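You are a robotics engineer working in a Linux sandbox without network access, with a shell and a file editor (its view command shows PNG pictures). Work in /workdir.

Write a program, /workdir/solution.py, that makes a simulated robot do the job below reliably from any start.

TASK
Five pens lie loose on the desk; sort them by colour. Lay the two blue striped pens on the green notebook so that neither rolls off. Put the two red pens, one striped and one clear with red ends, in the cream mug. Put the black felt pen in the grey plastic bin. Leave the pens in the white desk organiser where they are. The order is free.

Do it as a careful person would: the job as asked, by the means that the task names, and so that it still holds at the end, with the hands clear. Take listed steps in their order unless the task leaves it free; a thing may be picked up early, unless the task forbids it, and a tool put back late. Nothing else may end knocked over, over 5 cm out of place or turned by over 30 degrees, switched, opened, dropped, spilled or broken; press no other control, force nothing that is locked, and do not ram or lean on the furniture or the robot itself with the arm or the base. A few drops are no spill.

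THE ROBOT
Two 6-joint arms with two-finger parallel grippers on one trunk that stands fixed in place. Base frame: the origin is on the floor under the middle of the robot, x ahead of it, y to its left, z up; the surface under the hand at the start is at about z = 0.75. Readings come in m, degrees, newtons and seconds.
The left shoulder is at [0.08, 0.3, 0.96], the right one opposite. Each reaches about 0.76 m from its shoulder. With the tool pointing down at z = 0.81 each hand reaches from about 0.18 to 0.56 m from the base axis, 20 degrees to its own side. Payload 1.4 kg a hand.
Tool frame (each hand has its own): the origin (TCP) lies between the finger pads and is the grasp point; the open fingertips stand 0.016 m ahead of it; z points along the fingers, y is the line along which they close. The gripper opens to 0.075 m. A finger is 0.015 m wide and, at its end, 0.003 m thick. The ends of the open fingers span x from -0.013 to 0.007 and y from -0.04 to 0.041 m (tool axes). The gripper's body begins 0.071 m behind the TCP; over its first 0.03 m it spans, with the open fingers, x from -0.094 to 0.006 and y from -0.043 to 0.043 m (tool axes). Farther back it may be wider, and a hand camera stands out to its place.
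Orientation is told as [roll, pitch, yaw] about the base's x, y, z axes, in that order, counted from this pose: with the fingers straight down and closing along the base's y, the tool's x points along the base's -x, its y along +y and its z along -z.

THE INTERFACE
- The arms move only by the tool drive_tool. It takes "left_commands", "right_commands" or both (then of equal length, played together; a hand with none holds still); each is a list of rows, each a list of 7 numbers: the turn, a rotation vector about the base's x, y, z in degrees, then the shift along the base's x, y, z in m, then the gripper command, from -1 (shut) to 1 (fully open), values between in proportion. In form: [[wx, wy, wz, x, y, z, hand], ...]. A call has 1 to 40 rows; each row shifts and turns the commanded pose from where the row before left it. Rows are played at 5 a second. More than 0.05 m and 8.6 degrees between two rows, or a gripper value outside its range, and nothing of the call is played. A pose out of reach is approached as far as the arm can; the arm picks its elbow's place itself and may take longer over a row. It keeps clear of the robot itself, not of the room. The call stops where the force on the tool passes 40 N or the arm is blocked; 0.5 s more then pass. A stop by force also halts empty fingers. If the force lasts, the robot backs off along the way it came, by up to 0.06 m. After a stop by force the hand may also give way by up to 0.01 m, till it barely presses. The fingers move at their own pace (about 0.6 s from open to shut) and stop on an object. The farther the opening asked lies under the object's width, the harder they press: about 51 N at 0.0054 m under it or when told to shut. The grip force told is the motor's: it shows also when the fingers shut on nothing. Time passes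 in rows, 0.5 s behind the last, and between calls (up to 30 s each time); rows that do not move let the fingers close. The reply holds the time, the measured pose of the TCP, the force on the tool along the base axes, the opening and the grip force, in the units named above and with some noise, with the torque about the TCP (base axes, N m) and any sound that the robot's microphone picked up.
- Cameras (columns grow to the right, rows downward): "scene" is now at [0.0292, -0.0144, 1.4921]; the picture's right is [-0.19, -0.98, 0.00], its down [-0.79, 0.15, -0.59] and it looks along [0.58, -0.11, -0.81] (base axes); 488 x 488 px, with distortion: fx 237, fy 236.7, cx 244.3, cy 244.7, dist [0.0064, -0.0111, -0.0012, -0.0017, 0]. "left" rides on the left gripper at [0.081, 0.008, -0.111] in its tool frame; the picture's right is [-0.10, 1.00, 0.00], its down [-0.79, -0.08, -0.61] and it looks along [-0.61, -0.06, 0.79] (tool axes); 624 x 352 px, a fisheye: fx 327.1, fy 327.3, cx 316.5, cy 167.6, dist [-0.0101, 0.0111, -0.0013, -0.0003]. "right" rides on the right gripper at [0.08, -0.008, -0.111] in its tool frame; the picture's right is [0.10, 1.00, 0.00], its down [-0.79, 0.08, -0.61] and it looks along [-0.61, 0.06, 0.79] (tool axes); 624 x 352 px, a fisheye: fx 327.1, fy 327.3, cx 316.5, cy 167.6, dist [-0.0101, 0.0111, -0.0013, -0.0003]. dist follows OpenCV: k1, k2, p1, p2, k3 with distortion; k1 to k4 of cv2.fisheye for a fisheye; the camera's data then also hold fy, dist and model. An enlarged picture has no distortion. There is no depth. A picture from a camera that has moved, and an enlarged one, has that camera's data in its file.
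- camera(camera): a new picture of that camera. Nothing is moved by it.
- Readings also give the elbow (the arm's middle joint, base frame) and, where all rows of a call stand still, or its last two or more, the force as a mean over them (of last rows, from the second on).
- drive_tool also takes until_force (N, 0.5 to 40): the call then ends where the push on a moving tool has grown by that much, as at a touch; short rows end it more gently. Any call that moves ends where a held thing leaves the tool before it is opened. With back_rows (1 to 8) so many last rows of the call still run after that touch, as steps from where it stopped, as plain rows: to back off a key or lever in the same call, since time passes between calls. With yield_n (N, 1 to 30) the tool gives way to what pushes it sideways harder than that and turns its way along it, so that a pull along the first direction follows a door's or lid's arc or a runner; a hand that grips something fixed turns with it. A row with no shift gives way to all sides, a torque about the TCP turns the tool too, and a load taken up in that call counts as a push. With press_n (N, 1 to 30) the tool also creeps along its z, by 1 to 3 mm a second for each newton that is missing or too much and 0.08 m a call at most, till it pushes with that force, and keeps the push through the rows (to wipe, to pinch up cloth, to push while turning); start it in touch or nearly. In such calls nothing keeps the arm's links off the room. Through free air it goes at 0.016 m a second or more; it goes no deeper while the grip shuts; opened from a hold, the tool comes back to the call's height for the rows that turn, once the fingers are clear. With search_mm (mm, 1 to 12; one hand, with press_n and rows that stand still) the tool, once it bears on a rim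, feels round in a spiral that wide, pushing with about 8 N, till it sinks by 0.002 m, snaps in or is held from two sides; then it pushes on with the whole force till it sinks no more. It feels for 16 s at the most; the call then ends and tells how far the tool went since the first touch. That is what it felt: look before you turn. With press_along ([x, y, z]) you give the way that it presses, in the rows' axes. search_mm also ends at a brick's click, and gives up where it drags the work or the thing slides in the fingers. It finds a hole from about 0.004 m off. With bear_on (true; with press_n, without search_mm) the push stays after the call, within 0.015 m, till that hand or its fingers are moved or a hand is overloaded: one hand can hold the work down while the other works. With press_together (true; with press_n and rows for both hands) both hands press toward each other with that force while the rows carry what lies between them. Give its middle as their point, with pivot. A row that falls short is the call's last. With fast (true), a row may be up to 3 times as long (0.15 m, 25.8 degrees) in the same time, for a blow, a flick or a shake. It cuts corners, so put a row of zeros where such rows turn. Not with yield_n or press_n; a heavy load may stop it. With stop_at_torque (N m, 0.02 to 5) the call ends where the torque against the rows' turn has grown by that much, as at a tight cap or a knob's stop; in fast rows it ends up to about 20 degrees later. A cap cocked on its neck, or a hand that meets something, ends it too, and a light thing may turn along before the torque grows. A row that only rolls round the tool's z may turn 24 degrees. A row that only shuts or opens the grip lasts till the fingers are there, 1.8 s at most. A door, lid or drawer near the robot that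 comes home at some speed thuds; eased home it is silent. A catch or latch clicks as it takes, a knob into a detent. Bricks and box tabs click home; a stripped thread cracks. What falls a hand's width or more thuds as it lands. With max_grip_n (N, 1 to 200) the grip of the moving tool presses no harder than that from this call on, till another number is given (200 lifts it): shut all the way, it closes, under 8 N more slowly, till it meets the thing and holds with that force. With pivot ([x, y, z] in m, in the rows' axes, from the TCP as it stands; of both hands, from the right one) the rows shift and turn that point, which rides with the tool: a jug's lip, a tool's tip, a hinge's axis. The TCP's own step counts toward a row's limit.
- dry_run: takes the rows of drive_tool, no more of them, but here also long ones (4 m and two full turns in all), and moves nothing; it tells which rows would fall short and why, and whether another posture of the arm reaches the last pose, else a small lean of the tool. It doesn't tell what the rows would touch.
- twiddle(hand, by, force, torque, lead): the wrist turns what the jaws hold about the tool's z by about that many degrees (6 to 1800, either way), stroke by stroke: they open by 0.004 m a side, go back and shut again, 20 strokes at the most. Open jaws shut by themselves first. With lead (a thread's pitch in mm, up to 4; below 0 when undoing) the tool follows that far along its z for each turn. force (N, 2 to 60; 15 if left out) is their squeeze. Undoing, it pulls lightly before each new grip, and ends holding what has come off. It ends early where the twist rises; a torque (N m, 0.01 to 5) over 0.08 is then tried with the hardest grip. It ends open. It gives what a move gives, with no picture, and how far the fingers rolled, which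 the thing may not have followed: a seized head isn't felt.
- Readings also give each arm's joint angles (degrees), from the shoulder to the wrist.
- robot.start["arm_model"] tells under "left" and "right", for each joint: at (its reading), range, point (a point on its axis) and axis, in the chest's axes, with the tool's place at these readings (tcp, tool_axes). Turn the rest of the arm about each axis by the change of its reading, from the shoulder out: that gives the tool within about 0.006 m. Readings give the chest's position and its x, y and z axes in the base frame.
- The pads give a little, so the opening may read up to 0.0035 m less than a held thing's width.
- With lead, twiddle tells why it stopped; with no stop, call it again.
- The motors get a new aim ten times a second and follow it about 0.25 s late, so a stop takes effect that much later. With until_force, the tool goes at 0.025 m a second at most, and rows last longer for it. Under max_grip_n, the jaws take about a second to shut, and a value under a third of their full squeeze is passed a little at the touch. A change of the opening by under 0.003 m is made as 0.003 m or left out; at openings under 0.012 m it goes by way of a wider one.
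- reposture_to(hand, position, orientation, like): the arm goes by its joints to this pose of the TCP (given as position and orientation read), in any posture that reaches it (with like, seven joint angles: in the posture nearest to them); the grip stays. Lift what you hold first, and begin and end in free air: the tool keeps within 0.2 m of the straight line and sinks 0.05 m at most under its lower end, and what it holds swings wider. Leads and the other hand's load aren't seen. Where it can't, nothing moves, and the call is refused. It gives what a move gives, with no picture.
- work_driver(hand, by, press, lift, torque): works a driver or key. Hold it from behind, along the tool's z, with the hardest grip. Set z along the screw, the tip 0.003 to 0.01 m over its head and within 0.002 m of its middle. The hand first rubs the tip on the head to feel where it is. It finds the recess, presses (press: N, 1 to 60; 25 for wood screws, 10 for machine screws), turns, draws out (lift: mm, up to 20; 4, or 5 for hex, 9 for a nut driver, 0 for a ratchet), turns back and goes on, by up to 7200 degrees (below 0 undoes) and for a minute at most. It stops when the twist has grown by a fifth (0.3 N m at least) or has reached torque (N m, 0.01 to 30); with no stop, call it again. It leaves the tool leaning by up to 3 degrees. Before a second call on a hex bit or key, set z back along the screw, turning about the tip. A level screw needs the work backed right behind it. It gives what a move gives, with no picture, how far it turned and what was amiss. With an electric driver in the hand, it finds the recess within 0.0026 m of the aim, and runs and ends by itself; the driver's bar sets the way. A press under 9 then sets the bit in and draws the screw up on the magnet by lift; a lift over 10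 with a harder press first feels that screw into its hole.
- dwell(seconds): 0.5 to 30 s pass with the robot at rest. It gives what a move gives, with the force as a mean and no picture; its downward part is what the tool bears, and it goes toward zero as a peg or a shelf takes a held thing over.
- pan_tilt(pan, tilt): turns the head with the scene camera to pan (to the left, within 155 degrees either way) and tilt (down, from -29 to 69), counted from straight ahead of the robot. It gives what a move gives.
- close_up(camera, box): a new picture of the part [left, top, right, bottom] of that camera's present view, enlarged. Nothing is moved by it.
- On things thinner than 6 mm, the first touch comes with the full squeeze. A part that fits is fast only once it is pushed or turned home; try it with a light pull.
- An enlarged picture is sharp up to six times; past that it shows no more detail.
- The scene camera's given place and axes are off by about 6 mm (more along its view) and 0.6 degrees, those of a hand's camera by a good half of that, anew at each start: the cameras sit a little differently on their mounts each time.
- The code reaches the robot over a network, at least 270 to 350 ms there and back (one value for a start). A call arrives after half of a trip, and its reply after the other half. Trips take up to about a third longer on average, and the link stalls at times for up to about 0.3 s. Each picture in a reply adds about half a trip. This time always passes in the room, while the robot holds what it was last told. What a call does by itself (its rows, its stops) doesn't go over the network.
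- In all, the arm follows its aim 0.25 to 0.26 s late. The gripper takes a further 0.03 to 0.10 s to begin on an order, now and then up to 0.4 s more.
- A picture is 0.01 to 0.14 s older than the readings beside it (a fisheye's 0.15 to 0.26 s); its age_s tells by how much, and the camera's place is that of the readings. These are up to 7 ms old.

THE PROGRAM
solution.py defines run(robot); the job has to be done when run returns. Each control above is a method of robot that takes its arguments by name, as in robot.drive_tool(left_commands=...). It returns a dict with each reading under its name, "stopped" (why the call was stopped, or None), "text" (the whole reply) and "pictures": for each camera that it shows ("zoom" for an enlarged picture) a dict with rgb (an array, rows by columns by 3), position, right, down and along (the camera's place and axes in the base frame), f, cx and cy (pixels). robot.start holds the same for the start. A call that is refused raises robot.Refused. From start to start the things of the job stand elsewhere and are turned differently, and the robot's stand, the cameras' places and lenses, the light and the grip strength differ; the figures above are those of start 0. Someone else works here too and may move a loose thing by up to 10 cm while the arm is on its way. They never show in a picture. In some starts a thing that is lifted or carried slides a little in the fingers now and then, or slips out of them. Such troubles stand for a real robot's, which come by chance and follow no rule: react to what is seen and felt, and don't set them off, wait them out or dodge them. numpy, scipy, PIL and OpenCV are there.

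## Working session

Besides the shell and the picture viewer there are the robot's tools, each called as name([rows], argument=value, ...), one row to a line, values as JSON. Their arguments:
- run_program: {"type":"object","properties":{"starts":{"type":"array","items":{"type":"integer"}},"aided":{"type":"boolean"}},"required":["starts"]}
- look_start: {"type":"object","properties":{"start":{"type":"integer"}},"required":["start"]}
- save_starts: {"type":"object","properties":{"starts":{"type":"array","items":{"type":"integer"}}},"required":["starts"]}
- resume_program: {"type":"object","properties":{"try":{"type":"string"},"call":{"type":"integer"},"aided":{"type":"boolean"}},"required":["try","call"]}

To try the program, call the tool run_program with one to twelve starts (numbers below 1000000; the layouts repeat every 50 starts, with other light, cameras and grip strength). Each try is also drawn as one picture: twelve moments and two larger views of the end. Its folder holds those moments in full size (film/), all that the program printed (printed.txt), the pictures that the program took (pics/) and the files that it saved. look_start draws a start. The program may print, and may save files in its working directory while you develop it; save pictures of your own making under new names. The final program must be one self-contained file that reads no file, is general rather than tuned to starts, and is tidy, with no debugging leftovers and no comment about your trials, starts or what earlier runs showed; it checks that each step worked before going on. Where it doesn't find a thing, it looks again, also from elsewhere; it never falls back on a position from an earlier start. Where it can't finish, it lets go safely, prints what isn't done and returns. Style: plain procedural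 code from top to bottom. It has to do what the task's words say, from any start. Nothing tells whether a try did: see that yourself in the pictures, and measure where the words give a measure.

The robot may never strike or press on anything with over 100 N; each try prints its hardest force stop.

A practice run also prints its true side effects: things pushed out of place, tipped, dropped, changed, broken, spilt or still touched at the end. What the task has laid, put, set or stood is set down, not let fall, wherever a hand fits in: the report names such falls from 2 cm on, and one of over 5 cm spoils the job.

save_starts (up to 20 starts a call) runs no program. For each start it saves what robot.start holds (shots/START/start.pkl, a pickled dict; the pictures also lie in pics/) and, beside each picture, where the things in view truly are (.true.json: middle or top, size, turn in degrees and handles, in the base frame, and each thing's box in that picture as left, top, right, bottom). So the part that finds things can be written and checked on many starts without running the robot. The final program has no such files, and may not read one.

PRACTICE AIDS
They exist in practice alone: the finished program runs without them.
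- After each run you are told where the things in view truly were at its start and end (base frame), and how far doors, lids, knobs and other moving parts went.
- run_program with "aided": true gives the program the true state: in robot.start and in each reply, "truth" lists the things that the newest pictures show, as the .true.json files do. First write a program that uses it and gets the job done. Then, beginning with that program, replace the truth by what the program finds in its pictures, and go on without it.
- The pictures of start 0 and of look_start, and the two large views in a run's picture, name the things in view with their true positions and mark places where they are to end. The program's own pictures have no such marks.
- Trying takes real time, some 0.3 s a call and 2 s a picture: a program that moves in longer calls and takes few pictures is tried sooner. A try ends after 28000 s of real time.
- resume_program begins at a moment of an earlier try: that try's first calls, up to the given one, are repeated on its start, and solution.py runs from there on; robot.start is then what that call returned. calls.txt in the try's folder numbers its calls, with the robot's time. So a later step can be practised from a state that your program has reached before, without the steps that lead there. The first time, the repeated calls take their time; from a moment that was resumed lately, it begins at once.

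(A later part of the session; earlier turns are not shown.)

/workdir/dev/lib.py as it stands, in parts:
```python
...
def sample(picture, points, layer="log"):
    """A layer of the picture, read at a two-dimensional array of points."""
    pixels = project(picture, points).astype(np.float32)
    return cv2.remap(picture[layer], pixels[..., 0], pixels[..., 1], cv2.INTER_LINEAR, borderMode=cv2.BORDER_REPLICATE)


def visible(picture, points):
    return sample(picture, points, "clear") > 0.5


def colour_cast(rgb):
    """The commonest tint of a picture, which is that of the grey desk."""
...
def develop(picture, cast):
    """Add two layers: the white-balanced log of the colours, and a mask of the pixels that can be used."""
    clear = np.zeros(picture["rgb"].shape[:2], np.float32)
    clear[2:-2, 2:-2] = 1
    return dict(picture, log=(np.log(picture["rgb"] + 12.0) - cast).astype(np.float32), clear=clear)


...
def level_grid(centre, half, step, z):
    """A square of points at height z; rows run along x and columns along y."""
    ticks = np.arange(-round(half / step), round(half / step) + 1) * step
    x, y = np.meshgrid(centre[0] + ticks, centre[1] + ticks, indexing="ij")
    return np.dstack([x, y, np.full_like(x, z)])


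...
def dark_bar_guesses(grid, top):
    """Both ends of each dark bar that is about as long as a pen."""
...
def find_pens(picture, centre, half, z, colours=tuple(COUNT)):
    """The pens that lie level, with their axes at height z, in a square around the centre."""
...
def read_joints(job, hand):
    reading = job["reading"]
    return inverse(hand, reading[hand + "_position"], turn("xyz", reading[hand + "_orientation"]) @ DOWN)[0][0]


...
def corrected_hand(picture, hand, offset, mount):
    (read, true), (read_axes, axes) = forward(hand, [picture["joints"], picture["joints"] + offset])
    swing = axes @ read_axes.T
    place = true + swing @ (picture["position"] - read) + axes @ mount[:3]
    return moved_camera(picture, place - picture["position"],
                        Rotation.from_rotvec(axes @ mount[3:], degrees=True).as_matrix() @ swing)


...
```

```bash
cd /workdir && cat src/p3_plan.py src/p4_motion.py
```

```text
# ---------------------------------------------------------------- planning
# A grip is (slide, tilt): how far the pen's middle lies ahead of the fingertips, and how far the
# fingers lean forward along the pen.

def distance_to_things(points, world):
    """Distance of points from the walls of the bin and the mug and from the mug's handle."""
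    squares = []
    if world["bin"]:
        u, v, z = np.moveaxis(local(points, world["bin"]), -1, 0)
        squares += [np.maximum(np.abs(u - mid_u) - half_u, 0) ** 2 + np.maximum(np.abs(np.abs(v) - mid_v) - half_v, 0) ** 2
                    + np.maximum(z - top, 0) ** 2 for mid_u, mid_v, half_u, half_v, top in BIN_WALLS]
    if world["mug"]:
        u, v, z = np.moveaxis(local(points, world["mug"]), -1, 0)
        squares.append(np.maximum(np.abs(np.hypot(u, v) - MUG_RADIUS + 0.0025) - 0.0025, 0) ** 2
                       + np.maximum(z - MUG_HEIGHT, 0) ** 2)
        squares.append(np.maximum(np.abs(u - 0.058) - 0.019, 0) ** 2 + np.maximum(np.abs(v) - 0.007, 0) ** 2
                       + np.maximum(z - 0.085, 0) ** 2)
    return np.sqrt(np.min(squares + [np.ones(points.shape[:-1])], 0))


def distance_to_pens(points, pens):
    gaps = [np.linalg.norm(np.maximum(np.abs(local(points, pen)) - [PEN_HALF, 0, 0], 0), axis=-1) for pen in pens]
    return np.min(gaps + [np.ones(points.shape[:-1])], 0) - PEN_RADIUS


def outside_rectangle(points, thing, half):
    return (np.abs(local(points, thing)[..., :2]) - half).max(-1)


def lack(have, want):
    """A cost that is 0 with room enough, 100 with none, and goes on rising."""
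    short = np.maximum(1 - have / want, 0)
    return 100 * np.minimum(short ** 2, short)


def pen_in_tool(slide, tilt):
    """Points along a held pen."""
    a = np.radians(np.atleast_1d(tilt))
    along = np.atleast_1d(slide)[:, None] + np.linspace(-0.071, 0.071, 15)
    return PINCH + along[..., None] * np.c_[-np.cos(a), 0 * a, np.sin(a)][:, None]


def level_pose(centre, yaw, slide, tilt):
    """Tool poses that have a held pen lie level at this place."""
    yaw, slide, tilt = np.broadcast_arrays(*np.atleast_1d(yaw, slide, tilt))
    axes = turn("ZY", np.c_[yaw, -tilt]) @ DOWN
    return centre - slide[:, None] * heading(yaw) - axes @ PINCH, axes


def joints_cost(hand, joints, opening, world, room, held=None, pens=()):
    """How much the arm and a held pen lack of their room at rows of joint angles."""
    middles, radii = arm_spheres(hand, joints, opening)
    gaps = distance_to_things(middles, world) - radii
    fingers = 2 * len(FINGER)
    cost = (lack(gaps.min(1), room) + lack(gaps, room).mean(1)
            + lack((middles[..., 2] - radii)[:, fingers:].min(1) - DESK, 0.02)
            + lack((distance_to_pens(middles[:, :fingers], pens) - radii[:fingers]).min(1), 0.008) / 2)
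    if held is not None:
        cost += lack(distance_to_things(carried(*forward(hand, joints), held), world).min(1) - PEN_RADIUS, room)
    return cost


def pose_cost(hand, position, axes, opening, world, held=None, pens=()):
    joints, spare = inverse(hand, position, axes)
    return lack(spare, 7) + joints_cost(hand, joints, opening, world, 0.02, held, pens)


def viewing_position(centre, axes):
    """Where the TCP has to be for the hand camera to see a whole pen between the fingers."""
    return centre - axes @ np.array([-0.035, 0, 0.11])


def grasp_cost(hand, pen, yaw, slide, tilt, world):
    others = [other for other in world["pens"] if other is not pen]
    position, axes = level_pose(pen["centre"], yaw, slide, tilt)
    return (pose_cost(hand, position, axes, 0.036, world, pens=others)
            + pose_cost(hand, position - 0.05 * axes[:, :, 2], axes, 0.036, world) + (tilt / 30) ** 2 + 2 * (slide / 0.05) ** 2)


def release_pose(hand, goal, world, slide, tilt, rows):
    """Tool poses from rows of parameters: (x, y, yaw) on a flat top, (x, y, lift, three angles) in a container."""
    if goal in ("desk", "notebook"):
        return level_pose(rows * [1, 1, 0] + (DESK + FLOOR[goal] + PEN_RADIUS) * UP, rows[:, 2], slide, tilt)
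    x, y, _ = world[goal]["centre"] - shoulder(hand)
    angles = np.c_[np.full(len(rows), np.degrees(np.arctan2(y, x))), -rows[:, 3], rows[:, 4]]
    axes = turn("ZYX", angles) @ turn("z", rows[:, 5:]) @ DOWN
    pen = pen_in_tool(slide, tilt) @ axes.transpose(0, 2, 1)
    return np.c_[rows[:, :2] - pen.mean(1)[:, :2], DESK + FLOOR[goal] + 0.003 + rows[:, 2] - pen[..., 2].min(1)], axes


def release_bounds(goal, world):
    x, y, _ = world[goal]["centre"]
    if goal == "notebook":
        return [x - 0.06, y - 0.06, -150], [x + 0.06, y + 0.06, 150]
    reach = 0.02 if goal == "mug" else 0.1
    return [x - reach, y - reach, 0, -25, -70, -115], [x + reach, y + reach, 0.03, 100, 70, 115]


def release_cost(hand, goal, world, slide, tilt, rows):
    """What it costs to let go there: lack of room on the way down, the pen's fall, and nearness to an edge."""
    position, axes = release_pose(hand, goal, world, slide, tilt, rows)
    held = pen_in_tool(slide, tilt)
    pen = carried(position, axes, held)
    cost = pose_cost(hand, position, axes, 0.024, world, held, world["pens"])
    for height in (0.04,) if goal in ("desk", "notebook") else (0.04, 0.08, 0.14):
        cost += pose_cost(hand, position + height * UP, axes, 0.024, world, held) / 2
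    if goal == "notebook":
        margin = -outside_rectangle(pen, world[goal], BOOK_HALF)
        return (cost + lack(margin.min(1), 0.03) + lack(margin[:, 7], 0.056)
                + lack(distance_to_pens(pen, world["pens"]).min(1), 0.04) + 100 * margin[:, 7])
    fall = pen[..., 2].mean(1) - DESK - FLOOR[goal] - (0.062 if goal == "mug" else PEN_RADIUS)
    if goal == "bin":
        cost += lack(-outside_rectangle(pen, world[goal], BIN_HALF).max(1), 0.015)
    return cost + 500 * fall + 300 * rows[:, 2] + 30 * axes[:, 2, 1] ** 2


def plan_release(hand, goal, world, grip):
    """The best pose in which to let go of a pen that is held with this grip."""
    best, cost = search(lambda rows: release_cost(hand, goal, world, *grip, rows), *release_bounds(goal, world))
    position, axes = release_pose(hand, goal, world, *grip, best[None])
    return position[0], axes[0], cost


def plan_transfer(pen, goal, world):
    """Choose the hand and the grip together with the pose in which the pen will be let go."""
    low, high = release_bounds(goal, world)
    slides, tilts = (a.ravel() for a in np.meshgrid(np.linspace(-0.045, 0.045, 7), np.linspace(-15, 38, 7)))
    plans = []
    for hand in SIDE:
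        for yaw in pen["yaw"], pen["yaw"] + 180:
            if grasp_cost(hand, pen, yaw, slides, tilts, world).min() < 100:
                best, cost = search(lambda rows: grasp_cost(hand, pen, yaw, rows[:, 0], rows[:, 1], world)
                                    + release_cost(hand, goal, world, rows[:, 0], rows[:, 1], rows[:, 2:]),
                                    [-0.045, -15] + low, [0.045, 38] + high)
                plans.append({"hand": hand, "yaw": yaw, "grip": best[:2], "goal": goal, "cost": cost})
    return min(plans, key=lambda plan: plan["cost"], default=None)


def plan_path(hand, start, end, opening, world, held=None):
    """Joint angles by which to go from start to end clear of the things; None if there is no such way."""
    steps = np.linspace(0, 1, 13)[1:, None]
    ends = forward(hand, [start, end])[0]

    def path_cost(via):
        via = via[:, None]
        joints = np.concatenate([start + steps * (via - start), via + steps[:-1] * (end - via)], 1).reshape(-1, 6)
        position, axes = forward(hand, joints)
        middles, radii = arm_spheres(hand, joints, opening)
        if held is not None:
            middles = np.concatenate([middles, carried(position, axes, held)], 1)
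            radii = np.r_[radii, np.full(held.shape[1], PEN_RADIUS)]
        gaps = np.minimum(distance_to_things(middles, world), middles[..., 2] - DESK - 0.005) - radii
        free = np.linalg.norm(position[:, None] - ends, axis=2).min(1)
        cost = lack(gaps.min(1), np.minimum(0.015 + 0.4 * free, 0.04)) + lack(position[:, 0] - 0.14, 0.04)
        return cost.reshape(len(via), -1).max(1)

    middle = (start + end) / 2
    if path_cost(middle[None])[0] < 1:
        return [end]
    low, high = np.maximum(middle - 60, LIMITS[:, 0] + 6), np.minimum(middle + 60, LIMITS[:, 1] - 6)
    low[2] = max(low[2], 32)
    via, _ = search(lambda rows: path_cost(rows) + np.linalg.norm(rows - middle, axis=1) / 15, low, high, 3, 25)
    return [via, end] if path_cost(via[None])[0] < 40 else None


# ---------------------------------------------------------------- moving

class Setback(Exception):
    """A step did not work out; the hand withdraws and the desk is looked at anew."""


def read_joints(job, hand):
    reading = job["reading"]
    return inverse(hand, reading[hand + "_position"], turn("xyz", reading[hand + "_orientation"]) @ DOWN)[0][0]


def true_joints(job, hand):
    return read_joints(job, hand) + job[hand]["offset"]


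def tool_pose(job, hand):
    position, axes = forward(hand, true_joints(job, hand))
    return position[0], axes[0]


def holds_pen(job, hand):
    return job[hand]["opening"] == 0 and 0.003 < job["reading"][hand + "_grip_width"] < 0.012


def send(job, hand, rows, **options):
    """Play rows of (turn, shift) with the hand's present opening."""
    grip = 2 * job[hand]["opening"] / FULL_OPENING - 1
    for first in range(0, len(rows), 40):
        commands = [[*map(float, row), float(grip)] for row in rows[first:first + 40]]
        reply = job["reading"] = job["robot"].drive_tool(**{hand + "_commands": commands}, **options)
        if reply["stopped"] or "out of reach" in reply["text"]:
            job[hand]["aim"] = read_joints(job, hand)
            raise Setback(f"the {hand} hand stopped: {reply['stopped'] or 'out of reach'}")


def rows_between(positions, axes):
    turns = Rotation.from_matrix(axes[1:] @ axes[:-1].transpose(0, 2, 1)).as_rotvec(degrees=True)
    return np.c_[turns, np.diff(positions, axis=0)]


def follow(job, hand, waypoints, step=0.035):
    """Go through joint waypoints, by at most step a row, starting and ending gently."""
    corners = [job[hand]["aim"]] + [joints - job[hand]["offset"] for joints in waypoints]
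    fine = np.vstack([corners[0]] + [np.linspace(a, b, 41)[1:] for a, b in zip(corners, corners[1:])])
    rows = rows_between(*forward(hand, fine))
    efforts = np.maximum(np.linalg.norm(rows[:, :3], axis=1) / 7.5, np.linalg.norm(rows[:, 3:], axis=1) / step)
    effort = np.r_[0, np.cumsum(efforts + 1e-9)]
    pace = np.r_[0, 0.4, np.ones(int(effort[-1]) + 1), 0.4, 0]
    marks = np.cumsum(pace) / pace.sum() * effort[-1]
    joints = np.array([np.interp(marks, effort, column) for column in fine.T]).T
    job[hand]["aim"] = corners[-1]
    send(job, hand, rows_between(*forward(hand, joints)))


def travel(job, hand, position, axes):
    """Go to a pose by a way that is clear of the things."""
    joints, spare = inverse(hand, position, axes)
    held = pen_in_tool(*job[hand]["grip"]) if holds_pen(job, hand) else None
    path = spare[0] > 1.5 and plan_path(hand, true_joints(job, hand), joints[0], job[hand]["opening"], job["world"], held)
    if not path:
        raise Setback(f"no free way for the {hand} hand")
    follow(job, hand, path, 0.045 if held is None else 0.03)


def glide(job, hand, position, axes, step=0.015):
    """Go to a near pose in a straight line."""
    start, start_axes = forward(hand, job[hand]["aim"] + job[hand]["offset"])
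    parts = np.linspace(0, 1, 7)[1:, None]
    swing = Rotation.from_rotvec(parts * Rotation.from_matrix(axes @ start_axes[0].T).as_rotvec()).as_matrix()
    joints, spare = inverse(hand, start + parts * (position - start), swing @ start_axes[0])
    if spare.min() < 0:
        raise Setback(f"the {hand} hand can't go straight there")
    follow(job, hand, joints, step)


def settle(job, hand):
    """Work off what the soft joints have left between the tool and its aim."""
    for _ in range(3):
        row = rows_between(*forward(hand, [read_joints(job, hand), job[hand]["aim"]]))[0]
        if np.linalg.norm(row[3:]) > 0.02 or np.linalg.norm(row[:3]) > 6:
            raise Setback(f"something holds the {hand} hand back")
        if np.linalg.norm(row[3:]) < 0.002 and np.linalg.norm(row[:3]) < 1:
            return
        send(job, hand, [0.8 * row, np.zeros(6)])


def set_opening(job, hand, opening, **options):
    job[hand]["opening"] = opening
    send(job, hand, np.zeros((2, 6)), **options)


def touch_down(job, hand, position, axes):
    """Lower the fingertips from just above a pose until they feel the top under them."""
    glide(job, hand, position + 0.016 * UP, axes)
    settle(job, hand)
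    glide(job, hand, position + 0.008 * UP, axes)
    height, force = job["reading"][hand + "_position"][2], job["reading"][hand + "_contact_force"][2]
    for count in range(1, 14):
        send(job, hand, [[0, 0, 0, 0, 0, -0.002], np.zeros(6), np.zeros(6)])
        behind = 0.002 * count - (height - job["reading"][hand + "_position"][2])
        print("   touch", count, round(behind * 1000, 1), round((tool_pose(job, hand)[0][2] - position[2]) * 1000, 1), job["reading"][hand + "_mean force"], force)
        if behind > 0.004:
            send(job, hand, [[0, 0, 0, 0, 0, behind]])
            job[hand]["aim"] = read_joints(job, hand)
            return
    job[hand]["aim"] = read_joints(job, hand)
    raise Setback("the fingers felt no top under them")


def park(job, hand):
    """Take the hand aside, out of the head camera's view of the desk."""
    travel(job, hand, np.array([0.24, 0.52 * SIDE[hand], 0.97]), turn("z", 50 * SIDE[hand]) @ DOWN)


# ---------------------------------------------------------------- looking

def moved_camera(picture, shift, swing):
    axes = {key: swing @ picture[key] for key in ("right", "down", "along")}
    return dict(picture, position=picture["position"] + shift, **axes)


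def corrected_head(picture, error):
    return moved_camera(picture, error[:3], Rotation.from_rotvec(error[3:], degrees=True).as_matrix())


def corrected_hand(picture, hand, offset, mount):
    (read, true), (read_axes, axes) = forward(hand, [picture["joints"], picture["joints"] + offset])
    swing = axes @ read_axes.T
    place = true + swing @ (picture["position"] - read) + axes @ mount[:3]
    return moved_camera(picture, place - picture["position"],
                        Rotation.from_rotvec(axes @ mount[3:], degrees=True).as_matrix() @ swing)


def point_on_level(picture, point, z):
    """The point at height z that shows where the given one does."""
    eye = picture["position"]
    return eye + (point - eye) * ((z - eye[2]) / (point[..., 2:] - eye[2]))


def head_picture(job, centre, half):
    """An enlarged head picture of a place, with the arms masked out."""
    eye = job["eye"]
    size = eye["rgb"].shape[0]
    reach = min(half * eye["f"] / ((centre - eye["position"]) @ eye["along"]), size / 2)
    middle = np.clip(project(corrected_head(eye, job["head error"]), centre), reach, size - reach)
    box = [int(value) for value in np.r_[middle - reach, middle + reach]]
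    raw = job["robot"].close_up(camera="scene", box=box)["pictures"]["zoom"]
    picture = dict(develop(corrected_head(raw, job["head error"]), job["cast"]), raw=raw)
    for hand in SIDE:
        middles, radii = arm_spheres(hand, true_joints(job, hand), job[hand]["opening"])
        depths = (middles[0] - picture["position"]) @ picture["along"]
        for pixel, radius in zip(project(picture, middles[0]), (radii + 0.008) * picture["f"] / depths):
            cv2.circle(picture["clear"], (int(pixel[0]), int(pixel[1])), int(radius), 0, -1)
    return picture


def hand_picture(job, hand):
    raw = dict(job["robot"].camera(camera=hand)["pictures"][hand], joints=read_joints(job, hand))
    picture = corrected_hand(raw, hand, job[hand]["offset"], job[hand]["mount"])
    return dict(develop(picture, colour_cast(raw["rgb"])), raw=raw)


def look_near(job, name, centre):
    finder, half = {"notebook": (find_notebook, 0.26), "mug": (find_mug, 0.2), "bin": (find_bin, 0.26)}[name]
    return finder(head_picture(job, centre + 0.05 * UP, half), centre, half)


def locate(job, name):
    """Find the notebook, mug or bin: first where it was last seen, then all over the desk."""
    known = job["world"][name]
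    found = known and look_near(job, name, known["centre"])
    if found and found["score"] > 0.8 * known["score"] and np.linalg.norm(found["centre"] - known["centre"]) < 0.05:
        job["world"][name] = found
        return
    finder = {"notebook": find_notebook, "mug": find_mug, "bin": find_bin}[name]
    for half in 0.6, 0.75:
        centre = np.array([0.52, 0, DESK])
        rough = finder(head_picture(job, centre, half), centre, half - 0.15 * (name == "bin"))
        found = rough and look_near(job, name, rough["centre"])
        if found:
            job["world"][name] = found
            return


def put_on_support(picture, pen, world):
    """Tell on what a pen lies that was measured as if on the desk, and correct its place for that height."""
    for name, half in ("notebook", BOOK_HALF), ("bin", BIN_HALF):
        centre = point_on_level(picture, pen["centre"], DESK + FLOOR[name] + PEN_RADIUS)
        if world[name] and outside_rectangle(centre, world[name], half) < 0:
            return dict(pen, centre=centre, support=name, picture=picture)
    return dict(pen, support="desk", picture=picture)


def locate_pens(job):
    """Find pens in wide pictures and confirm each in a close one."""
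    level, pens, checked = DESK + PEN_RADIUS, [], []
    for side in SIDE.values():
        centre = np.array([0.46, 0.24 * side, level])
        for rough in find_pens(head_picture(job, centre, 0.36), centre, 0.36, level):
            if any(same_pen(known, rough, 0.01) for known in checked):
                continue
            picture = head_picture(job, rough["centre"], 0.17)
            for pen in find_pens(picture, rough["centre"], 0.17, level):
                length = np.linalg.norm(pen["marks"][1] - pen["marks"][0])
                if pen["score"] > 0.35 and abs(length - np.ptp(PEN_MARKS)) < 0.007 and not any(same_pen(k, pen) for k in checked):
                    pens.append(put_on_support(picture, pen, job["world"]))
                    checked.append(pen)
            checked.append(rough)
    job["world"]["pens"] = pens


def survey(job):
    for name in GOAL.values():
        locate(job, name)
    locate_pens(job)


def sight_lines(picture, points):
    """Directions to points, in the camera's own axes."""
    return (points - picture["position"]) @ np.array([picture[key] for key in ("right", "down", "along")]).T


def calibrate(job):
    """Show the coloured pens to both hand cameras and fit the errors of the joints and of all three cameras."""
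    world = job["world"]
    pens = [pen for pen in world["pens"] if pen["colour"] != "black" and pen["support"] == "desk"]
    if not pens:
        return
    middle = np.mean([pen["centre"] for pen in pens], 0)
    sightings = [("head", pen["picture"]["raw"], [i], sight_lines(pen["picture"], pen["marks"][None]))
                 for i, pen in enumerate(pens)]
    for hand, side in SIDE.items():
        for yaw, tilt, roll in (40, 10, -15), (0, 0, 0), (0, 35, 0), (-45, 30, 10), (-85, 10, 15):
            axes = turn("ZYX", [yaw * side, -tilt, roll * side]) @ DOWN
            position = middle - axes @ np.array([-0.05, 0, 0.18])
            if pose_cost(hand, position, axes, FULL_OPENING, world)[0] > 1:
                continue
            travel(job, hand, position, axes)
            picture = hand_picture(job, hand)
            seen = find_pens(picture, middle, 0.24, DESK + PEN_RADIUS, ("red", "blue"))
            pairs = [(i, one["marks"]) for i, pen in enumerate(pens) for one in seen if same_pen(pen, one, 0.029)]
            if pairs:
                indices, marks = zip(*pairs)
                sightings.append((hand, picture["raw"], list(indices), sight_lines(picture, np.array(marks))))
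                fit_errors(job, pens, sightings)
        park(job, hand)


def fit_errors(job, pens, sightings):
    arm_spread = [1, 0.6, 1, 1.2, 1.8, 2] + [0.0035] * 3 + [0.4] * 3
    spread = np.array([0.006] * 3 + [0.6] * 3 + 2 * arm_spread + [0.05, 0.05, 5] * len(pens))
    places = np.array([[*pen["centre"][:2], pen["yaw"]] for pen in pens])

    def unpack(scaled):
        values = scaled * spread
        return values[:6], dict(zip(SIDE, values[6:30].reshape(2, 2, 6))), places + values[30:].reshape(-1, 3)

    def residuals(scaled):
        head, arms, lying = unpack(scaled)
        axes = heading(lying[:, 2])[:, None]
        marks = (lying * [1, 1, 0])[:, None] + PEN_MARKS[:, None] * axes
        parts = []
        for camera, raw, indices, lines in sightings:
            picture = corrected_head(raw, head) if camera == "head" else corrected_hand(raw, camera, *arms[camera])
            rays = lines @ np.array([picture[key] for key in ("right", "down", "along")])
            off = point_on_level(picture, picture["position"] + rays, DESK + PEN_RADIUS) - marks[indices]
            parts += [(off * axes[indices]).sum(2) / [0.0015, 0.003], (off * np.cross(UP, axes[indices])).sum(2) / 0.001]
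        misses = np.concatenate(parts).ravel()
        return np.r_[scaled, misses / (1 + (misses / 2) ** 2) ** 0.3]

    job["head error"], arms, lying = unpack(least_squares(residuals, np.zeros(len(spread)), max_nfev=40).x)
    for hand in SIDE:
        job[hand]["offset"], job[hand]["mount"] = arms[hand]
    for pen, (x, y, yaw) in zip(pens, lying):
        pen.update(centre=np.array([x, y, DESK + PEN_RADIUS]), yaw=yaw)
```

```bash
cd /workdir && cat src/p5_job.py src/dbg.py; ls dev runs; ls shots | head -50
```

```text
# ---------------------------------------------------------------- the job

def pick(job, pen, plan):
    hand, yaw, grip = plan["hand"], plan["yaw"], plan["grip"]
    axes = level_pose(pen["centre"], yaw, *grip)[1][0]
    job[hand]["opening"] = 0.06
    travel(job, hand, viewing_position(pen["centre"], axes), axes)
    seen = find_pens(hand_picture(job, hand), pen["centre"], 0.13, pen["centre"][2], [pen["colour"]])
    seen = [one for one in seen if same_pen(pen, one, 0.02)]
    if not seen:
        raise Setback("the pen is not where it was")
    print("   hand sees", ((seen[0]["centre"] - pen["centre"]) * 1000).round(1), round(seen[0]["yaw"] - pen["yaw"], 1))
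    yaw += (seen[0]["yaw"] - yaw + 90) % 180 - 90
    (position,), (axes,) = level_pose(seen[0]["centre"], yaw, *grip)
    job[hand]["opening"] = 0.036
    touch_down(job, hand, position, axes)
    set_opening(job, hand, 0)
    job[hand]["grip"] = grip
    glide(job, hand, position - 0.04 * axes[:, 2], axes, 0.01)
    if not holds_pen(job, hand):
        raise Setback("the fingers closed on nothing")


def place(job, hand, goal):
    position, axes, cost = plan_release(hand, goal, job["world"], job[hand]["grip"])
    print("   release cost", round(cost, 1))
    above = position + (0.04 if goal == "notebook" else 0.12 if goal == "mug" else 0.14) * UP
    travel(job, hand, above, axes)
    settle(job, hand)
    found = look_near(job, goal, job["world"][goal]["centre"])
    print("   again", found and (((found["centre"] - job["world"][goal]["centre"]) * 1000).round(1), round(found["score"], 2)))
    hand_picture(job, hand)
    if goal == "notebook":
        touch_down(job, hand, position, axes)
    else:
        glide(job, hand, position + 0.02 * UP, axes)
        settle(job, hand)
        glide(job, hand, position, axes, 0.005)
        head_picture(job, position, 0.17)
    set_opening(job, hand, 0.024)
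    glide(job, hand, above, axes)
    hand_picture(job, hand)


def run(robot):
    job = {"robot": robot, "reading": robot.start, "head error": np.zeros(6), "cast": np.zeros(3),
           "world": {"notebook": None, "mug": None, "bin": None, "pens": []}}
    for hand in SIDE:
        job[hand] = {"offset": np.zeros(6), "mount": np.zeros(6), "opening": FULL_OPENING, "aim": read_joints(job, hand)}
    for hand in SIDE:
        park(job, hand)
    robot.pan_tilt(pan=0, tilt=58)
    job["eye"] = robot.camera(camera="scene")["pictures"]["scene"]
    job["cast"] = colour_cast(head_picture(job, np.array([0.55, 0, DESK]), 0.4)["rgb"])
    survey(job)
    calibrate(job)
    for attempt in range(8):
        survey(job)
        todo = [pen for pen in job["world"]["pens"] if pen["support"] != GOAL[pen["colour"]]]
        if not todo:
            break
        pen = todo[0]
        plan = plan_transfer(pen, GOAL[pen["colour"]], job["world"])
        print(pen["colour"], pen["centre"].round(3), plan["hand"], round(plan["yaw"]), plan["grip"].round(3), round(plan["cost"], 1))
        try:
            pick(job, pen, plan)
            place(job, plan["hand"], plan["goal"])
        except Setback as setback:
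            print("setback:", setback)
        park(job, plan["hand"])


# ======== development wrapper
import pickle, time, copy
_LOG = []
_ST = {"truth": [], "job": None, "last": {}}
np.set_printoptions(suppress=True, linewidth=200)


def _true_pen(job, hand):
    p, R = tool_pose(job, hand)
    pts = p + pen_in_tool(*job[hand]["grip"])[0] @ R.T
    pens = [t for t in _ST["truth"] if t["name"].endswith(" pen")]
    if not pens:
        return ""
    t = min(pens, key=lambda t: np.linalg.norm(t["centre"] - pts.mean(0)))
    inc = np.degrees(np.arccos(abs(pts[0, 2] - pts[-1, 2]) / 0.142))
    e = (t["centre"] - pts.mean(0)) * 1000
    return f"err {e.round()} tool {(R.T @ e).round()} tilt {t.get('tilt')}/{inc:.0f} foot {t['foot_top_z'][0]} w {job['reading'][hand + '_grip_width']}"


class _Spy:
    def __init__(self, robot):
        self._r, self.start, self.Refused, self.n = robot, robot.start, robot.Refused, 0

    def __getattr__(self, name):
        def call(**kw):
            r = getattr(self._r, name)(**kw)
            self.n += 1
            _ST["truth"] = r.get("truth", [])
            for t in _ST["truth"]:
                if t["name"] in ("mug", "parts bin", "notebook"):
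                    old = _ST["last"].get(t["name"])
                    if old and np.linalg.norm(np.subtract(old["centre"], t["centre"])) > 0.0025:
                        print(f"   ## call {self.n} {t['name']} moved {old['centre']} {old['yaw']} -> {t['centre']} {t['yaw']}")
                    _ST["last"][t["name"]] = t
            job = _ST["job"]
            state = job and copy.deepcopy({k: job[k] for k in ("left", "right", "head error", "cast") if k in job})
            _LOG.append((name, kw, {k: v for k, v in r.items() if k != "text"}, state))
            if r.get("stopped") or "sound" in r["text"]:
                print(f"   ## call {self.n}", r.get("stopped"), [l for l in r["text"].split("\n") if "sound" in l])
            return r
        return call


def _wrap(name, before=None, after=None):
    f = globals()[name]

    def g(*a, **k):
        if before:
            before(*a, **k)
        out = f(*a, **k)
        if after:
            after(*a, **k)
        return out
    globals()[name] = g


def _after_survey(job):
    w, out = job["world"], ""
    for t in _ST["last"].values():
        k = t["name"].split()[-1]
        c = np.array(t["centre"]) - (0.019 * heading(t["yaw"]) if k == "mug" else 0)
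        out += f" {k} " + (f"{((w[k]['centre'] - c)[:2] * 1000).round()} {w[k]['score']:.2f}" if w[k] else "None")
    print(f"  # survey call {job['robot'].n} t={job['reading']['clock']}", out,
          [(p["colour"], p["support"][0], *map(int, p["centre"][:2] * 1000), int(p["yaw"])) for p in w["pens"]])


_wrap("park", before=lambda job, *a, **k: _ST.update(job=job))
_wrap("survey", after=_after_survey)
_wrap("calibrate", after=lambda job: print("  # cal", *[job[h]["offset"].round(1) for h in SIDE]))
_wrap("pick", after=lambda job, pen, plan: print(f"   # picked call {job['robot'].n}", _true_pen(job, plan["hand"])))
_wrap("set_opening", before=lambda job, hand, o, **k: o > 0 and holds_pen(job, hand) and print(f"   # release call {job['robot'].n}", _true_pen(job, hand), job["reading"][hand + "_contact_force"]))
_run = run


def run(robot):
    try:
        _run(_Spy(robot))
    finally:
        pickle.dump(_LOG, open("log.pkl", "wb"))
dev:
a.png
b.png
base.py
cal.pkl
geo.py
kin.py
lib.py
m0.png
m1.png
plan.py
t1.py
t2.py
t3.py
t4.py
t5.py
t6.py
t7.py
vis.py

runs:
002_start0
003_start1
003_start12
003_start17
003_start2
004_start12
005_start12
0
1
10
11
12
13
14
15
16
17
18
19
2
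3
4
5
6
7
8
9
```

```bash
cd /workdir && cat runs/005_start12/printed.txt | grep -v touch | cut -c1-260; cat > dev/t8.py <<'E'
import sys,pickle; sys.path.insert(0,'dev')
from lib import *
log=pickle.load(open('runs/005_start12/log.pkl','rb'))
for i,(n,kw,r,st) in enumerate(log):
    if n=='camera' and i>255:
        print(i,n,kw)
        h=kw['camera']; p=r['pictures'][h]
        cv2.imwrite(f'dev/a.png',cv2.resize(p['rgb'][...,::-1],None,fx=2,fy=2))
        print([ (t['name'],t['centre'],t.get('yaw')) for t in r['truth'] if 'pen' in t['name']])
E
python3 dev/t8.py
```

```text
  # survey call 18 t=5.5  mug [-1. -4.] 0.87 bin [ 2. -6.] 0.60 notebook [ 2. -9.] 0.97 [('blue', 'd', 415, -97, 0), ('blue', 'd', 415, -37, 0), ('black', 'd', 415, 23, 0), ('red', 'd', 415, 83, 0), ('red', 'd', 415, 144, 0)]
  # cal [ 0.5  0.1  0.6 -0.3 -0.3  0.1] [-0.2  0.1  0.6 -0.3  0.3  0.2]
  # survey call 47 t=66.9  mug [-2.  3.] 0.86 bin [-0.  1.] 0.59 notebook [1. 3.] 0.95 [('blue', 'd', 415, -89, 0), ('blue', 'd', 415, -28, 0), ('black', 'd', 415, 31, 0), ('red', 'd', 414, 91, 0), ('red', 'd', 414, 151, 0)]
blue [ 0.415 -0.089  0.754] right 0 [-0. -0.] 5.5
   hand sees [-2.5  1.   0. ] 0.4
   # picked call 65 err [2. 1. 2.] tool [-2.  1. -2.] tilt 88/88 foot 0.775 w 0.0069
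   release cost 5.5
   again (array([0.9, 0.5, 0. ]), np.float64(0.77))
   # release call 83 err [ 4. -0.  3.] tool [-2.  3. -3.] tilt 90/90 foot 0.763 w 0.0069 [0.0, -0.9, 2.5]
  # survey call 97 t=143.2  mug [-2.  3.] 0.86 bin [-0.  1.] 0.58 notebook [2. 2.] 0.95 [('blue', 'd', 414, -28, 0), ('red', 'd', 414, 91, 0), ('black', 'd', 415, 30, 0), ('red', 'd', 414, 151, 0), ('blue', 'n', 481, -291, -61)]
blue [ 0.415 -0.029  0.754] right 0 [-0.  0.] 5.5
   hand sees [-1.5 -0.2  0. ] 0.2
   # picked call 112 err [-0.  1.  1.] tool [ 0.  1. -1.] tilt 88/89 foot 0.775 w 0.0069
   release cost 5.5
   again (array([-0.3,  2.2,  0. ]), np.float64(0.54))
   # release call 131 err [ 3. -0.  4.] tool [-1.  3. -4.] tilt 90/90 foot 0.763 w 0.0069 [-1.4, -0.3, 2.3]
  # survey call 146 t=218.2  mug [-2.  3.] 0.86 bin [-0.  1.] 0.58 notebook [1. 2.] 0.95 [('red', 'd', 414, 91, 0), ('red', 'd', 414, 151, 0), ('black', 'd', 415, 30, 0), ('blue', 'n', 481, -291, -61), ('blue', 'n', 443, -302, -61)]
red [0.415 0.091 0.754] left 0 [-0.037  0.17 ] 6.2
   hand sees [-0.  -0.7  0. ] -0.3
   # picked call 165 err [ 2. -2.  2.] tool [-2. -2. -2.] tilt 89/89 foot 0.777 w 0.0069
   release cost 5.1
   again None
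   # release call 175 err [ 2. -5.  5.] tool [-5. -6. -2.] tilt 167/13 foot 0.759 w 0.0069 [-0.3, -0.9, 3.0]
  # survey call 189 t=291.7  mug [-2.  3.] 0.69 bin [-0.  1.] 0.58 notebook [1. 3.] 0.95 [('red', 'd', 414, 151, 0), ('black', 'd', 415, 30, 0), ('blue', 'n', 481, -291, -61), ('blue', 'n', 443, -302, -61)]
red [0.415 0.152 0.754] left 0 [-0.037 -0.08 ] 6.2
   hand sees [-1.3 -0.7  0. ] -0.1
   # picked call 209 err [ 2. -2.  2.] tool [-2. -2. -2.] tilt 89/89 foot 0.777 w 0.0069
   release cost 5.1
   ## call 210 stopped in row 5 (left hand): the held thing left the tool; the commanded pose is now the measured one []
setback: the left hand stopped: stopped in row 5 (left hand): the held thing left the tool; the commanded pose is now the measured one
  # survey call 221 t=345.9  mug [-2.  3.] 0.69 bin [-0.  1.] 0.58 notebook [1. 3.] 0.95 [('red', 'd', 484, 120, -3), ('black', 'd', 415, 30, 0), ('blue', 'n', 481, -291, -61), ('blue', 'n', 443, -302, -61)]
red [0.484 0.12  0.754] left -4 [-0.037  3.763] 6.2
   hand sees [-0.9 -0.3  0. ] 0.2
   # picked call 239 err [ 1. -2.  2.] tool [-2. -2. -2.] tilt 88/88 foot 0.772 w 0.0067
   release cost 5.1
   again (array([1.5, 0. , 0. ]), np.float32(0.63))
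   # release call 251 err [ 2. -4.  4.] tool [-4. -4.  1.] tilt 166/14 foot 0.757 w 0.0067 [-0.9, -0.5, 2.3]
  # survey call 265 t=419.0  mug [-2.  3.] 0.60 bin [-0.  1.] 0.58 notebook [1. 3.] 0.96 [('black', 'd', 415, 30, 0), ('blue', 'n', 481, -291, -61), ('blue', 'n', 443, -302, -61)]
black [0.415 0.031 0.754] left 0 [-0.045 -0.045] 35.8
setback: the pen is not where it was
  # survey call 278 t=441.6  mug [-2.  3.] 0.60 bin [-0.  1.] 0.58 notebook [1. 3.] 0.95 [('black', 'd', 415, 30, 0), ('blue', 'n', 481, -291, -61), ('blue', 'n', 443, -302, -61)]
black [0.415 0.031 0.754] left 0 [-0.045 -0.048] 35.9
setback: the pen is not where it was
  # survey call 291 t=463.6  mug [-2.  3.] 0.60 bin [-0.  1.] 0.58 notebook [1. 2.] 0.95 [('black', 'd', 414, 30, 0), ('blue', 'n', 481, -291, -61), ('blue', 'n', 443, -302, -61)]
black [0.415 0.031 0.754] left 0 [-0.045 -0.099] 35.8
setback: the pen is not where it was
266 camera {'camera': 'left'}
[('clear gel pen', [0.612, 0.317, 0.824], -106.0), ('striped ballpoint pen', [0.599, 0.329, 0.82], -71.0), ('felt pen', [0.417, 0.03, 0.754], -90.0), ('striped ballpoint pen', [0.444, -0.302, 0.767], -152.0), ('striped ballpoint pen', [0.482, -0.291, 0.767], -153.0)]
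279 camera {'camera': 'left'}
[('clear gel pen', [0.612, 0.317, 0.824], -106.0), ('striped ballpoint pen', [0.599, 0.329, 0.82], -71.0), ('felt pen', [0.417, 0.03, 0.754], -90.0), ('striped ballpoint pen', [0.444, -0.302, 0.767], -152.0), ('striped ballpoint pen', [0.482, -0.291, 0.767], -153.0)]
292 camera {'camera': 'left'}
[('clear gel pen', [0.612, 0.317, 0.824], -106.0), ('striped ballpoint pen', [0.599, 0.329, 0.82], -71.0), ('felt pen', [0.417, 0.03, 0.754], -90.0), ('striped ballpoint pen', [0.444, -0.302, 0.767], -152.0), ('striped ballpoint pen', [0.482, -0.291, 0.767], -153.0)]
```

View /workdir/dev/a.png

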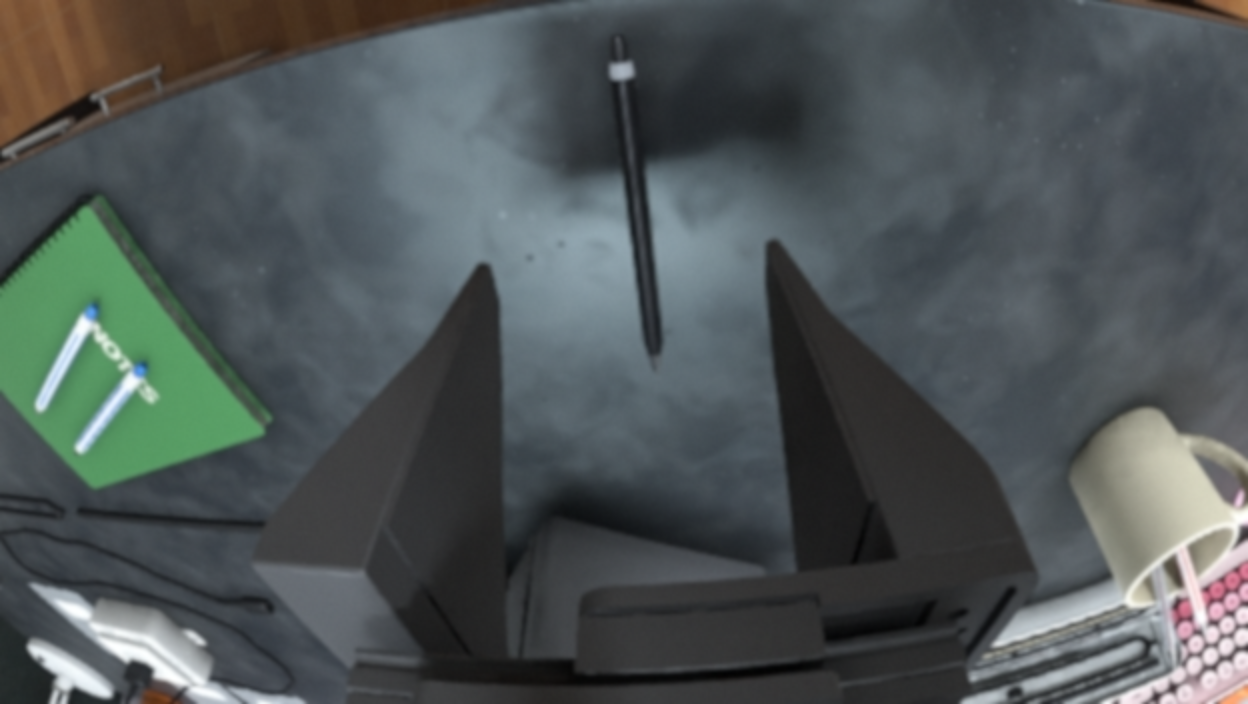

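```bash
cd /workdir && cat > dev/t8.py <<'E'
import sys,pickle; sys.path.insert(0,'dev')
import lib
from lib import *
import inspect
src=inspect.getsource(trace_pen).replace("    solid =","    print('  start',round(start,4),'len',round(end-start,4),'mark',round(mark,2),'drop',round(drop,2),'body',round(body,2),'weak',round(weakest,2),'beyond',round(beyond,2), visible(picture, marks[None]))\n    solid =")
exec(src,lib.__dict__)
log=pickle.load(open('runs/005_start12/log.pkl','rb'))
n,kw,r,st=log[266]
h='left'
job={'reading':r}
raw=dict(r['pictures'][h],joints=read_joints(job,h))
pic=dict(develop(corrected_hand(raw,h,st[h]['offset'],st[h]['mount']),colour_cast(raw['rgb'])))
c=np.array([.415,.031,.754])
grid=level_grid(c,.13,.001,.754); top=sample(pic,grid)
print(dark_bar_guesses(grid,top))
print(lib.find_pens(pic,c,.13,.754,['black']))
cv2.imwrite('dev/a.png',cv2.resize(np.clip((np.exp(top)-12)*1.6,0,255)[...,::-1],None,fx=3,fy=3))
E
python3 dev/t8.py
```

```text
Traceback (most recent call last):
  File "/workdir/dev/t8.py", line 11, in <module>
    raw=dict(r['pictures'][h],joints=read_joints(job,h))
                                     ~~~~~~~~~~~^^^^^^^
  File "/workdir/dev/lib.py", line 614, in read_joints
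    return inverse(hand, reading[hand + "_position"], turn("xyz", reading[hand + "_orientation"]) @ DOWN)[0][0]
                         ~~~~~~~^^^^^^^^^^^^^^^^^^^^
KeyError: 'left_position'
```

View /workdir/dev/a.png

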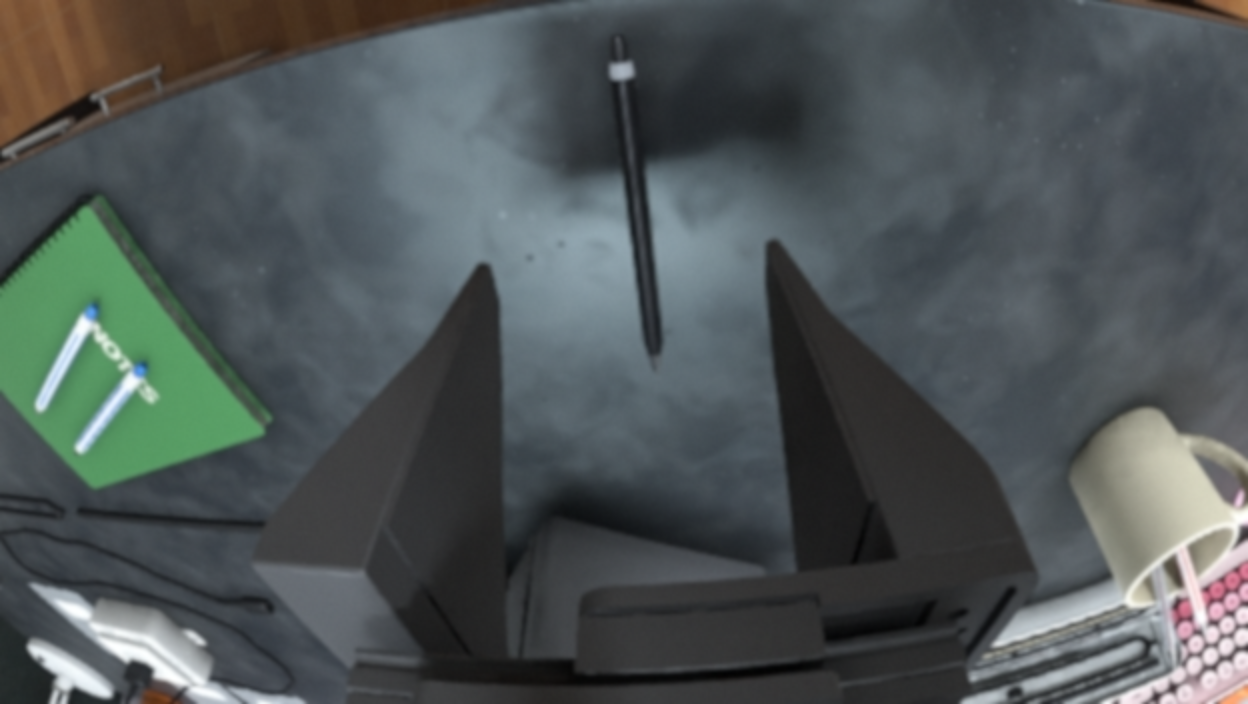

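```bash
cd /workdir && sed -i "s/job={'reading':r}/job={'reading':log[265][2]}/" dev/t8.py && python3 dev/t8.py
```

```text
[(array([0.32533964, 0.02051924, 0.754     ]), array([0.9945219 , 0.10452846, 0.        ])), (array([0.44866036, 0.03348076, 0.754     ]), array([-0.9945219 , -0.10452846,  0.        ])), (array([0.38308497, 0.02775517, 0.754     ]), array([0.99862953, 0.05233596, 0.        ])), (array([0.50691503, 0.03424483, 0.754     ]), array([-0.99862953, -0.05233596,  0.        ])), (array([0.42635485, 0.07610948, 0.754     ]), array([0.9781476 , 0.20791169, 0.        ])), (array([0.54764515, 0.10189052, 0.754     ]), array([-0.9781476 , -0.20791169,  0.        ])), (array([0.42733964, 0.02851924, 0.754     ]), array([0.9945219 , 0.10452846, 0.        ])), (array([0.55066036, 0.04148076, 0.754     ]), array([-0.9945219 , -0.10452846,  0.        ]))]
  start 0.0085 len 0.1425 mark 0.07 drop 0.3 body 0.55 weak -0.17 beyond 0.0 [[False  True]]
  start 0.0095 len 0.1195 mark 0.05 drop 0.0 body -0.03 weak -0.17 beyond 0.76 [[ True False]]
  start -0.0025 len 0.1245 mark 0.24 drop 0.05 body 0.81 weak 0.09 beyond -0.02 [[ True  True]]
  start 0.019 len 0.129 mark 0.21 drop 0.91 body 0.8 weak -0.1 beyond -0.05 [[ True  True]]
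  start -0.001 len 0.115 mark 0.16 drop 0.03 body 0.03 weak -0.0 beyond 0.01 [[ True  True]]
  start -0.008 len 0.119 mark 0.02 drop 0.45 body 0.03 weak -0.01 beyond 0.01 [[ True  True]]
  start -0.0045 len 0.119 mark 0.03 drop 0.05 body 0.04 weak -0.04 beyond 0.05 [[ True  True]]
  start -0.0075 len 0.14 mark 0.03 drop 0.22 body 0.04 weak -0.04 beyond 0.14 [[ True  True]]
[][ WARN:0@0.739] global loadsave.cpp:1063 imwrite_ Unsupported depth image for selected encoder is fallbacked to CV_8U.
```

```bash
cd /workdir && wc -l dev/*.py && for f in t3 t4 t5 t6 t7; do echo "== $f"; head -c 900 dev/$f.py; echo; done; ls -la runs/*/*.pkl; ls shots/0 shots/0/pics
```

```text
   54 dev/base.py
   16 dev/geo.py
   15 dev/kin.py
  952 dev/lib.py
   73 dev/plan.py
   12 dev/t1.py
   16 dev/t2.py
   14 dev/t3.py
   24 dev/t4.py
   26 dev/t5.py
   13 dev/t6.py
   11 dev/t7.py
   17 dev/t8.py
  117 dev/vis.py
 1360 total
== t3
from vis import *
ims=[]
for s,ii in ((1,(6,9,20,21)),(12,(6,9,20,22))):
    L=pickle.load(open(f'../runs/003_start{s}/log.pkl','rb'))
    m=np.mean([t['centre'] for t in L[0][2] if 'pen' in t['name']],0)
    for i in ii:
        h,pic,r=L[i];box=(m[0]-.14,m[0]+.14,m[1]-.2,m[1]+.2)
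        prepare(pic);f=find_pens(pic,box)
        im=sample(pic,grid(box,.001,PEN_Z)).astype(np.uint8)[:,:,::-1].copy()
        px=lambda p:(int((p[1]-box[2])*1000),int((p[0]-box[0])*1000))
        for p in f:
            cv2.circle(im,px(p['cap']),7,(0,255,0),1);cv2.circle(im,px(p['end']),7,(0,255,255),1)
        ims.append(im)
cv2.imwrite('a.png',np.vstack([np.hstack([i[:280,:400] for i in ims[:4]]),np.hstack([i[:280,:400] for i in ims[4:]])]))

== t4
from vis import *
from scipy.optimize import least_squares
np.set_printoptions(precision=1,suppress=True,linewidth=200)
def moved(pic,p,R,p2,R2,c=np.zeros(6)):
    dR=R2@R.T;o=dict(pic)
    o['position']=p2+dR@(pic['position']-p)+R2@c[:3]/1000
    dR=Rot.from_rotvec(R2@c[3:],degrees=True).as_matrix()@dR
    for k in('right','down','along'):o[k]=dR@pic[k]
    return o
def res(pic,X,U):
    e=(on_plane(pic,U,PEN_Z)-X)[...,:2]*1000;e[:,1,0]*=.15;e[:,0,0]*=.5;return e.ravel()
OUT=pickle.load(open('cal.pkl','rb'))
for s in(1,2,12,17):
  for h in SIDE:
    D=[o for o in OUT if o[:2]==(s,h)]
    def f(x):
        out=[]
        for _,_,pic,r,X,U in D:
            p,R=pose(r,h);q=ik(h,p,R)[0][0];p2,R2=fk(h,q+x[:6])
            out.append(res(moved(pic,p,R,p2[0],R2[0],x[6:12]),X,U))
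        return np.r_[np.concatenate(out),x[6:9]/4,x[9:12]/.6]
    o=least_squares(f,np.zeros(12),loss='soft_l1',f_s
== t5
from vis import *
from scipy.optimize import least_squares
def fixcam(pic,x):
    o=dict(pic);dR=Rot.from_rotvec(x[3:],degrees=True).as_matrix();o['position']=pic['position']+x[:3]/1000
    for k in('right','down','along'):o[k]=dR@pic[k]
    return o
def calib(L):
    pens=sorted([np.array(t['centre']) for t in L[0][2] if 'pen' in t['name']],key=lambda c:-c[1]);m=pens[2]
    pic=prepare(L[5][1],prepare(L[1][1])['cast']);f=sorted([p for p in find_pens(pic,(m[0]-.1,m[0]+.1,m[1]-.2,m[1]+.2)) if p['mark']>.36],key=lambda p:-p['centre'][1])
    X=np.array([[c+[-.068,0,0],c+[.0615,0,0]] for c in pens]);U=project(pic,np.array([[p['cap'],p['end']] for p in f]))
    return least_squares(lambda x:np.r_[(on_plane(fixcam(pic,x),U,PEN_Z)-X).ravel()*2000,x[:3]/6,x[3:]/.6],np.zeros(6)).x
if __name__=='__main__':
  ims=[]
  for s in(1,12,17,2):
    L=pickle.load(open(f'../runs/003_start{s}/log.pkl','rb'
== t6
from geo import *
L=pickle.load(open('../runs/002_start0/log.pkl','rb'));ims=[]
for i,(t,r,c) in enumerate(L):
    if t=='go':g=r
    if (t=='zoom' and i>14) or (t=='right' and len(ims)==3):
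        pic=r['pictures'][t];C,rad=arm_spheres('left',joints(g,'left'),.075);C=C[0]
        u0=project(pic,C[50:54].mean(0));K=1.5 if t=='zoom' else 2.2
        im=cv2.warpAffine(pic['rgb'][:,:,::-1],np.array([[K,0,240-K*u0[0]],[0,K,220-K*u0[1]]]),(440,440),flags=cv2.INTER_CUBIC)
        im=(255*(im/255)**.6).astype(np.uint8);m=np.zeros((440,440),np.uint8)
        for c_,r_ in zip(C,rad):
            u=(project(pic,c_)-u0)*K+[240,220];cv2.circle(m,tuple(np.rint(u).astype(int)),int(round(K*pic['f']*r_/((c_-pic['position'])@pic['along']))),1,-1)
        im[cv2.morphologyEx(m,cv2.MORPH_GRADIENT,np.ones((2,2)))>0]=(0,0,255);ims.append(im)
cv2.imwrite('a.png',np.hstack(ims))

== t7
import lib,pickle,time,numpy as np
from t5 import calib,fixcam
from plan import truth_world
for s in(1,2,12,17):
    L=pickle.load(open(f'../runs/003_start{s}/log.pkl','rb'));x=calib(L);w=truth_world(s);cast=lib.colour_cast(L[2][1]['rgb'])
    for name,f,ii,c,half in(('mug',lib.find_mug,(0,1),[.55,.1],.45),('bin',lib.find_bin,(0,1,2),[.58,0],.42),('notebook',lib.find_notebook,(0,2),[.45,-.1],.55)):
        out=''
        for i in ii:
            pic=lib.develop(fixcam(L[i][1],x),cast);t=time.time();r=f(pic,np.array(c),half)
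            out+=' | None' if r is None else f" | {((r['centre']-w[name]['centre'])[:2]*1000).round()} yaw {(r['yaw']-w[name]['yaw']+180)%360-180:.0f} sc {r['score']:.2f} {time.time()-t:.1f}s"
        print(s,name,out)

-rw-r--r-- 1 agent agent 12280540 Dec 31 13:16 runs/002_start0/log.pkl
-rw-r--r-- 1 agent agent 22785379 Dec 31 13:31 runs/003_start1/log.pkl
-rw-r--r-- 1 agent agent 22784645 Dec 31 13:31 runs/003_start12/log.pkl
-rw-r--r-- 1 agent agent 22784822 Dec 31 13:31 runs/003_start17/log.pkl
-rw-r--r-- 1 agent agent 22785383 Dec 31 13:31 runs/003_start2/log.pkl
-rw-r--r-- 1 agent agent 12061880 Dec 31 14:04 runs/004_start12/log.pkl
-rw-r--r-- 1 agent agent 89858432 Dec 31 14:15 runs/005_start12/log.pkl
shots/0:
pics
start.pkl

shots/0/pics:
000_left.json
000_left.png
000_left.true.json
000_right.json
000_right.png
000_right.true.json
000_scene.json
000_scene.png
000_scene.true.json
```

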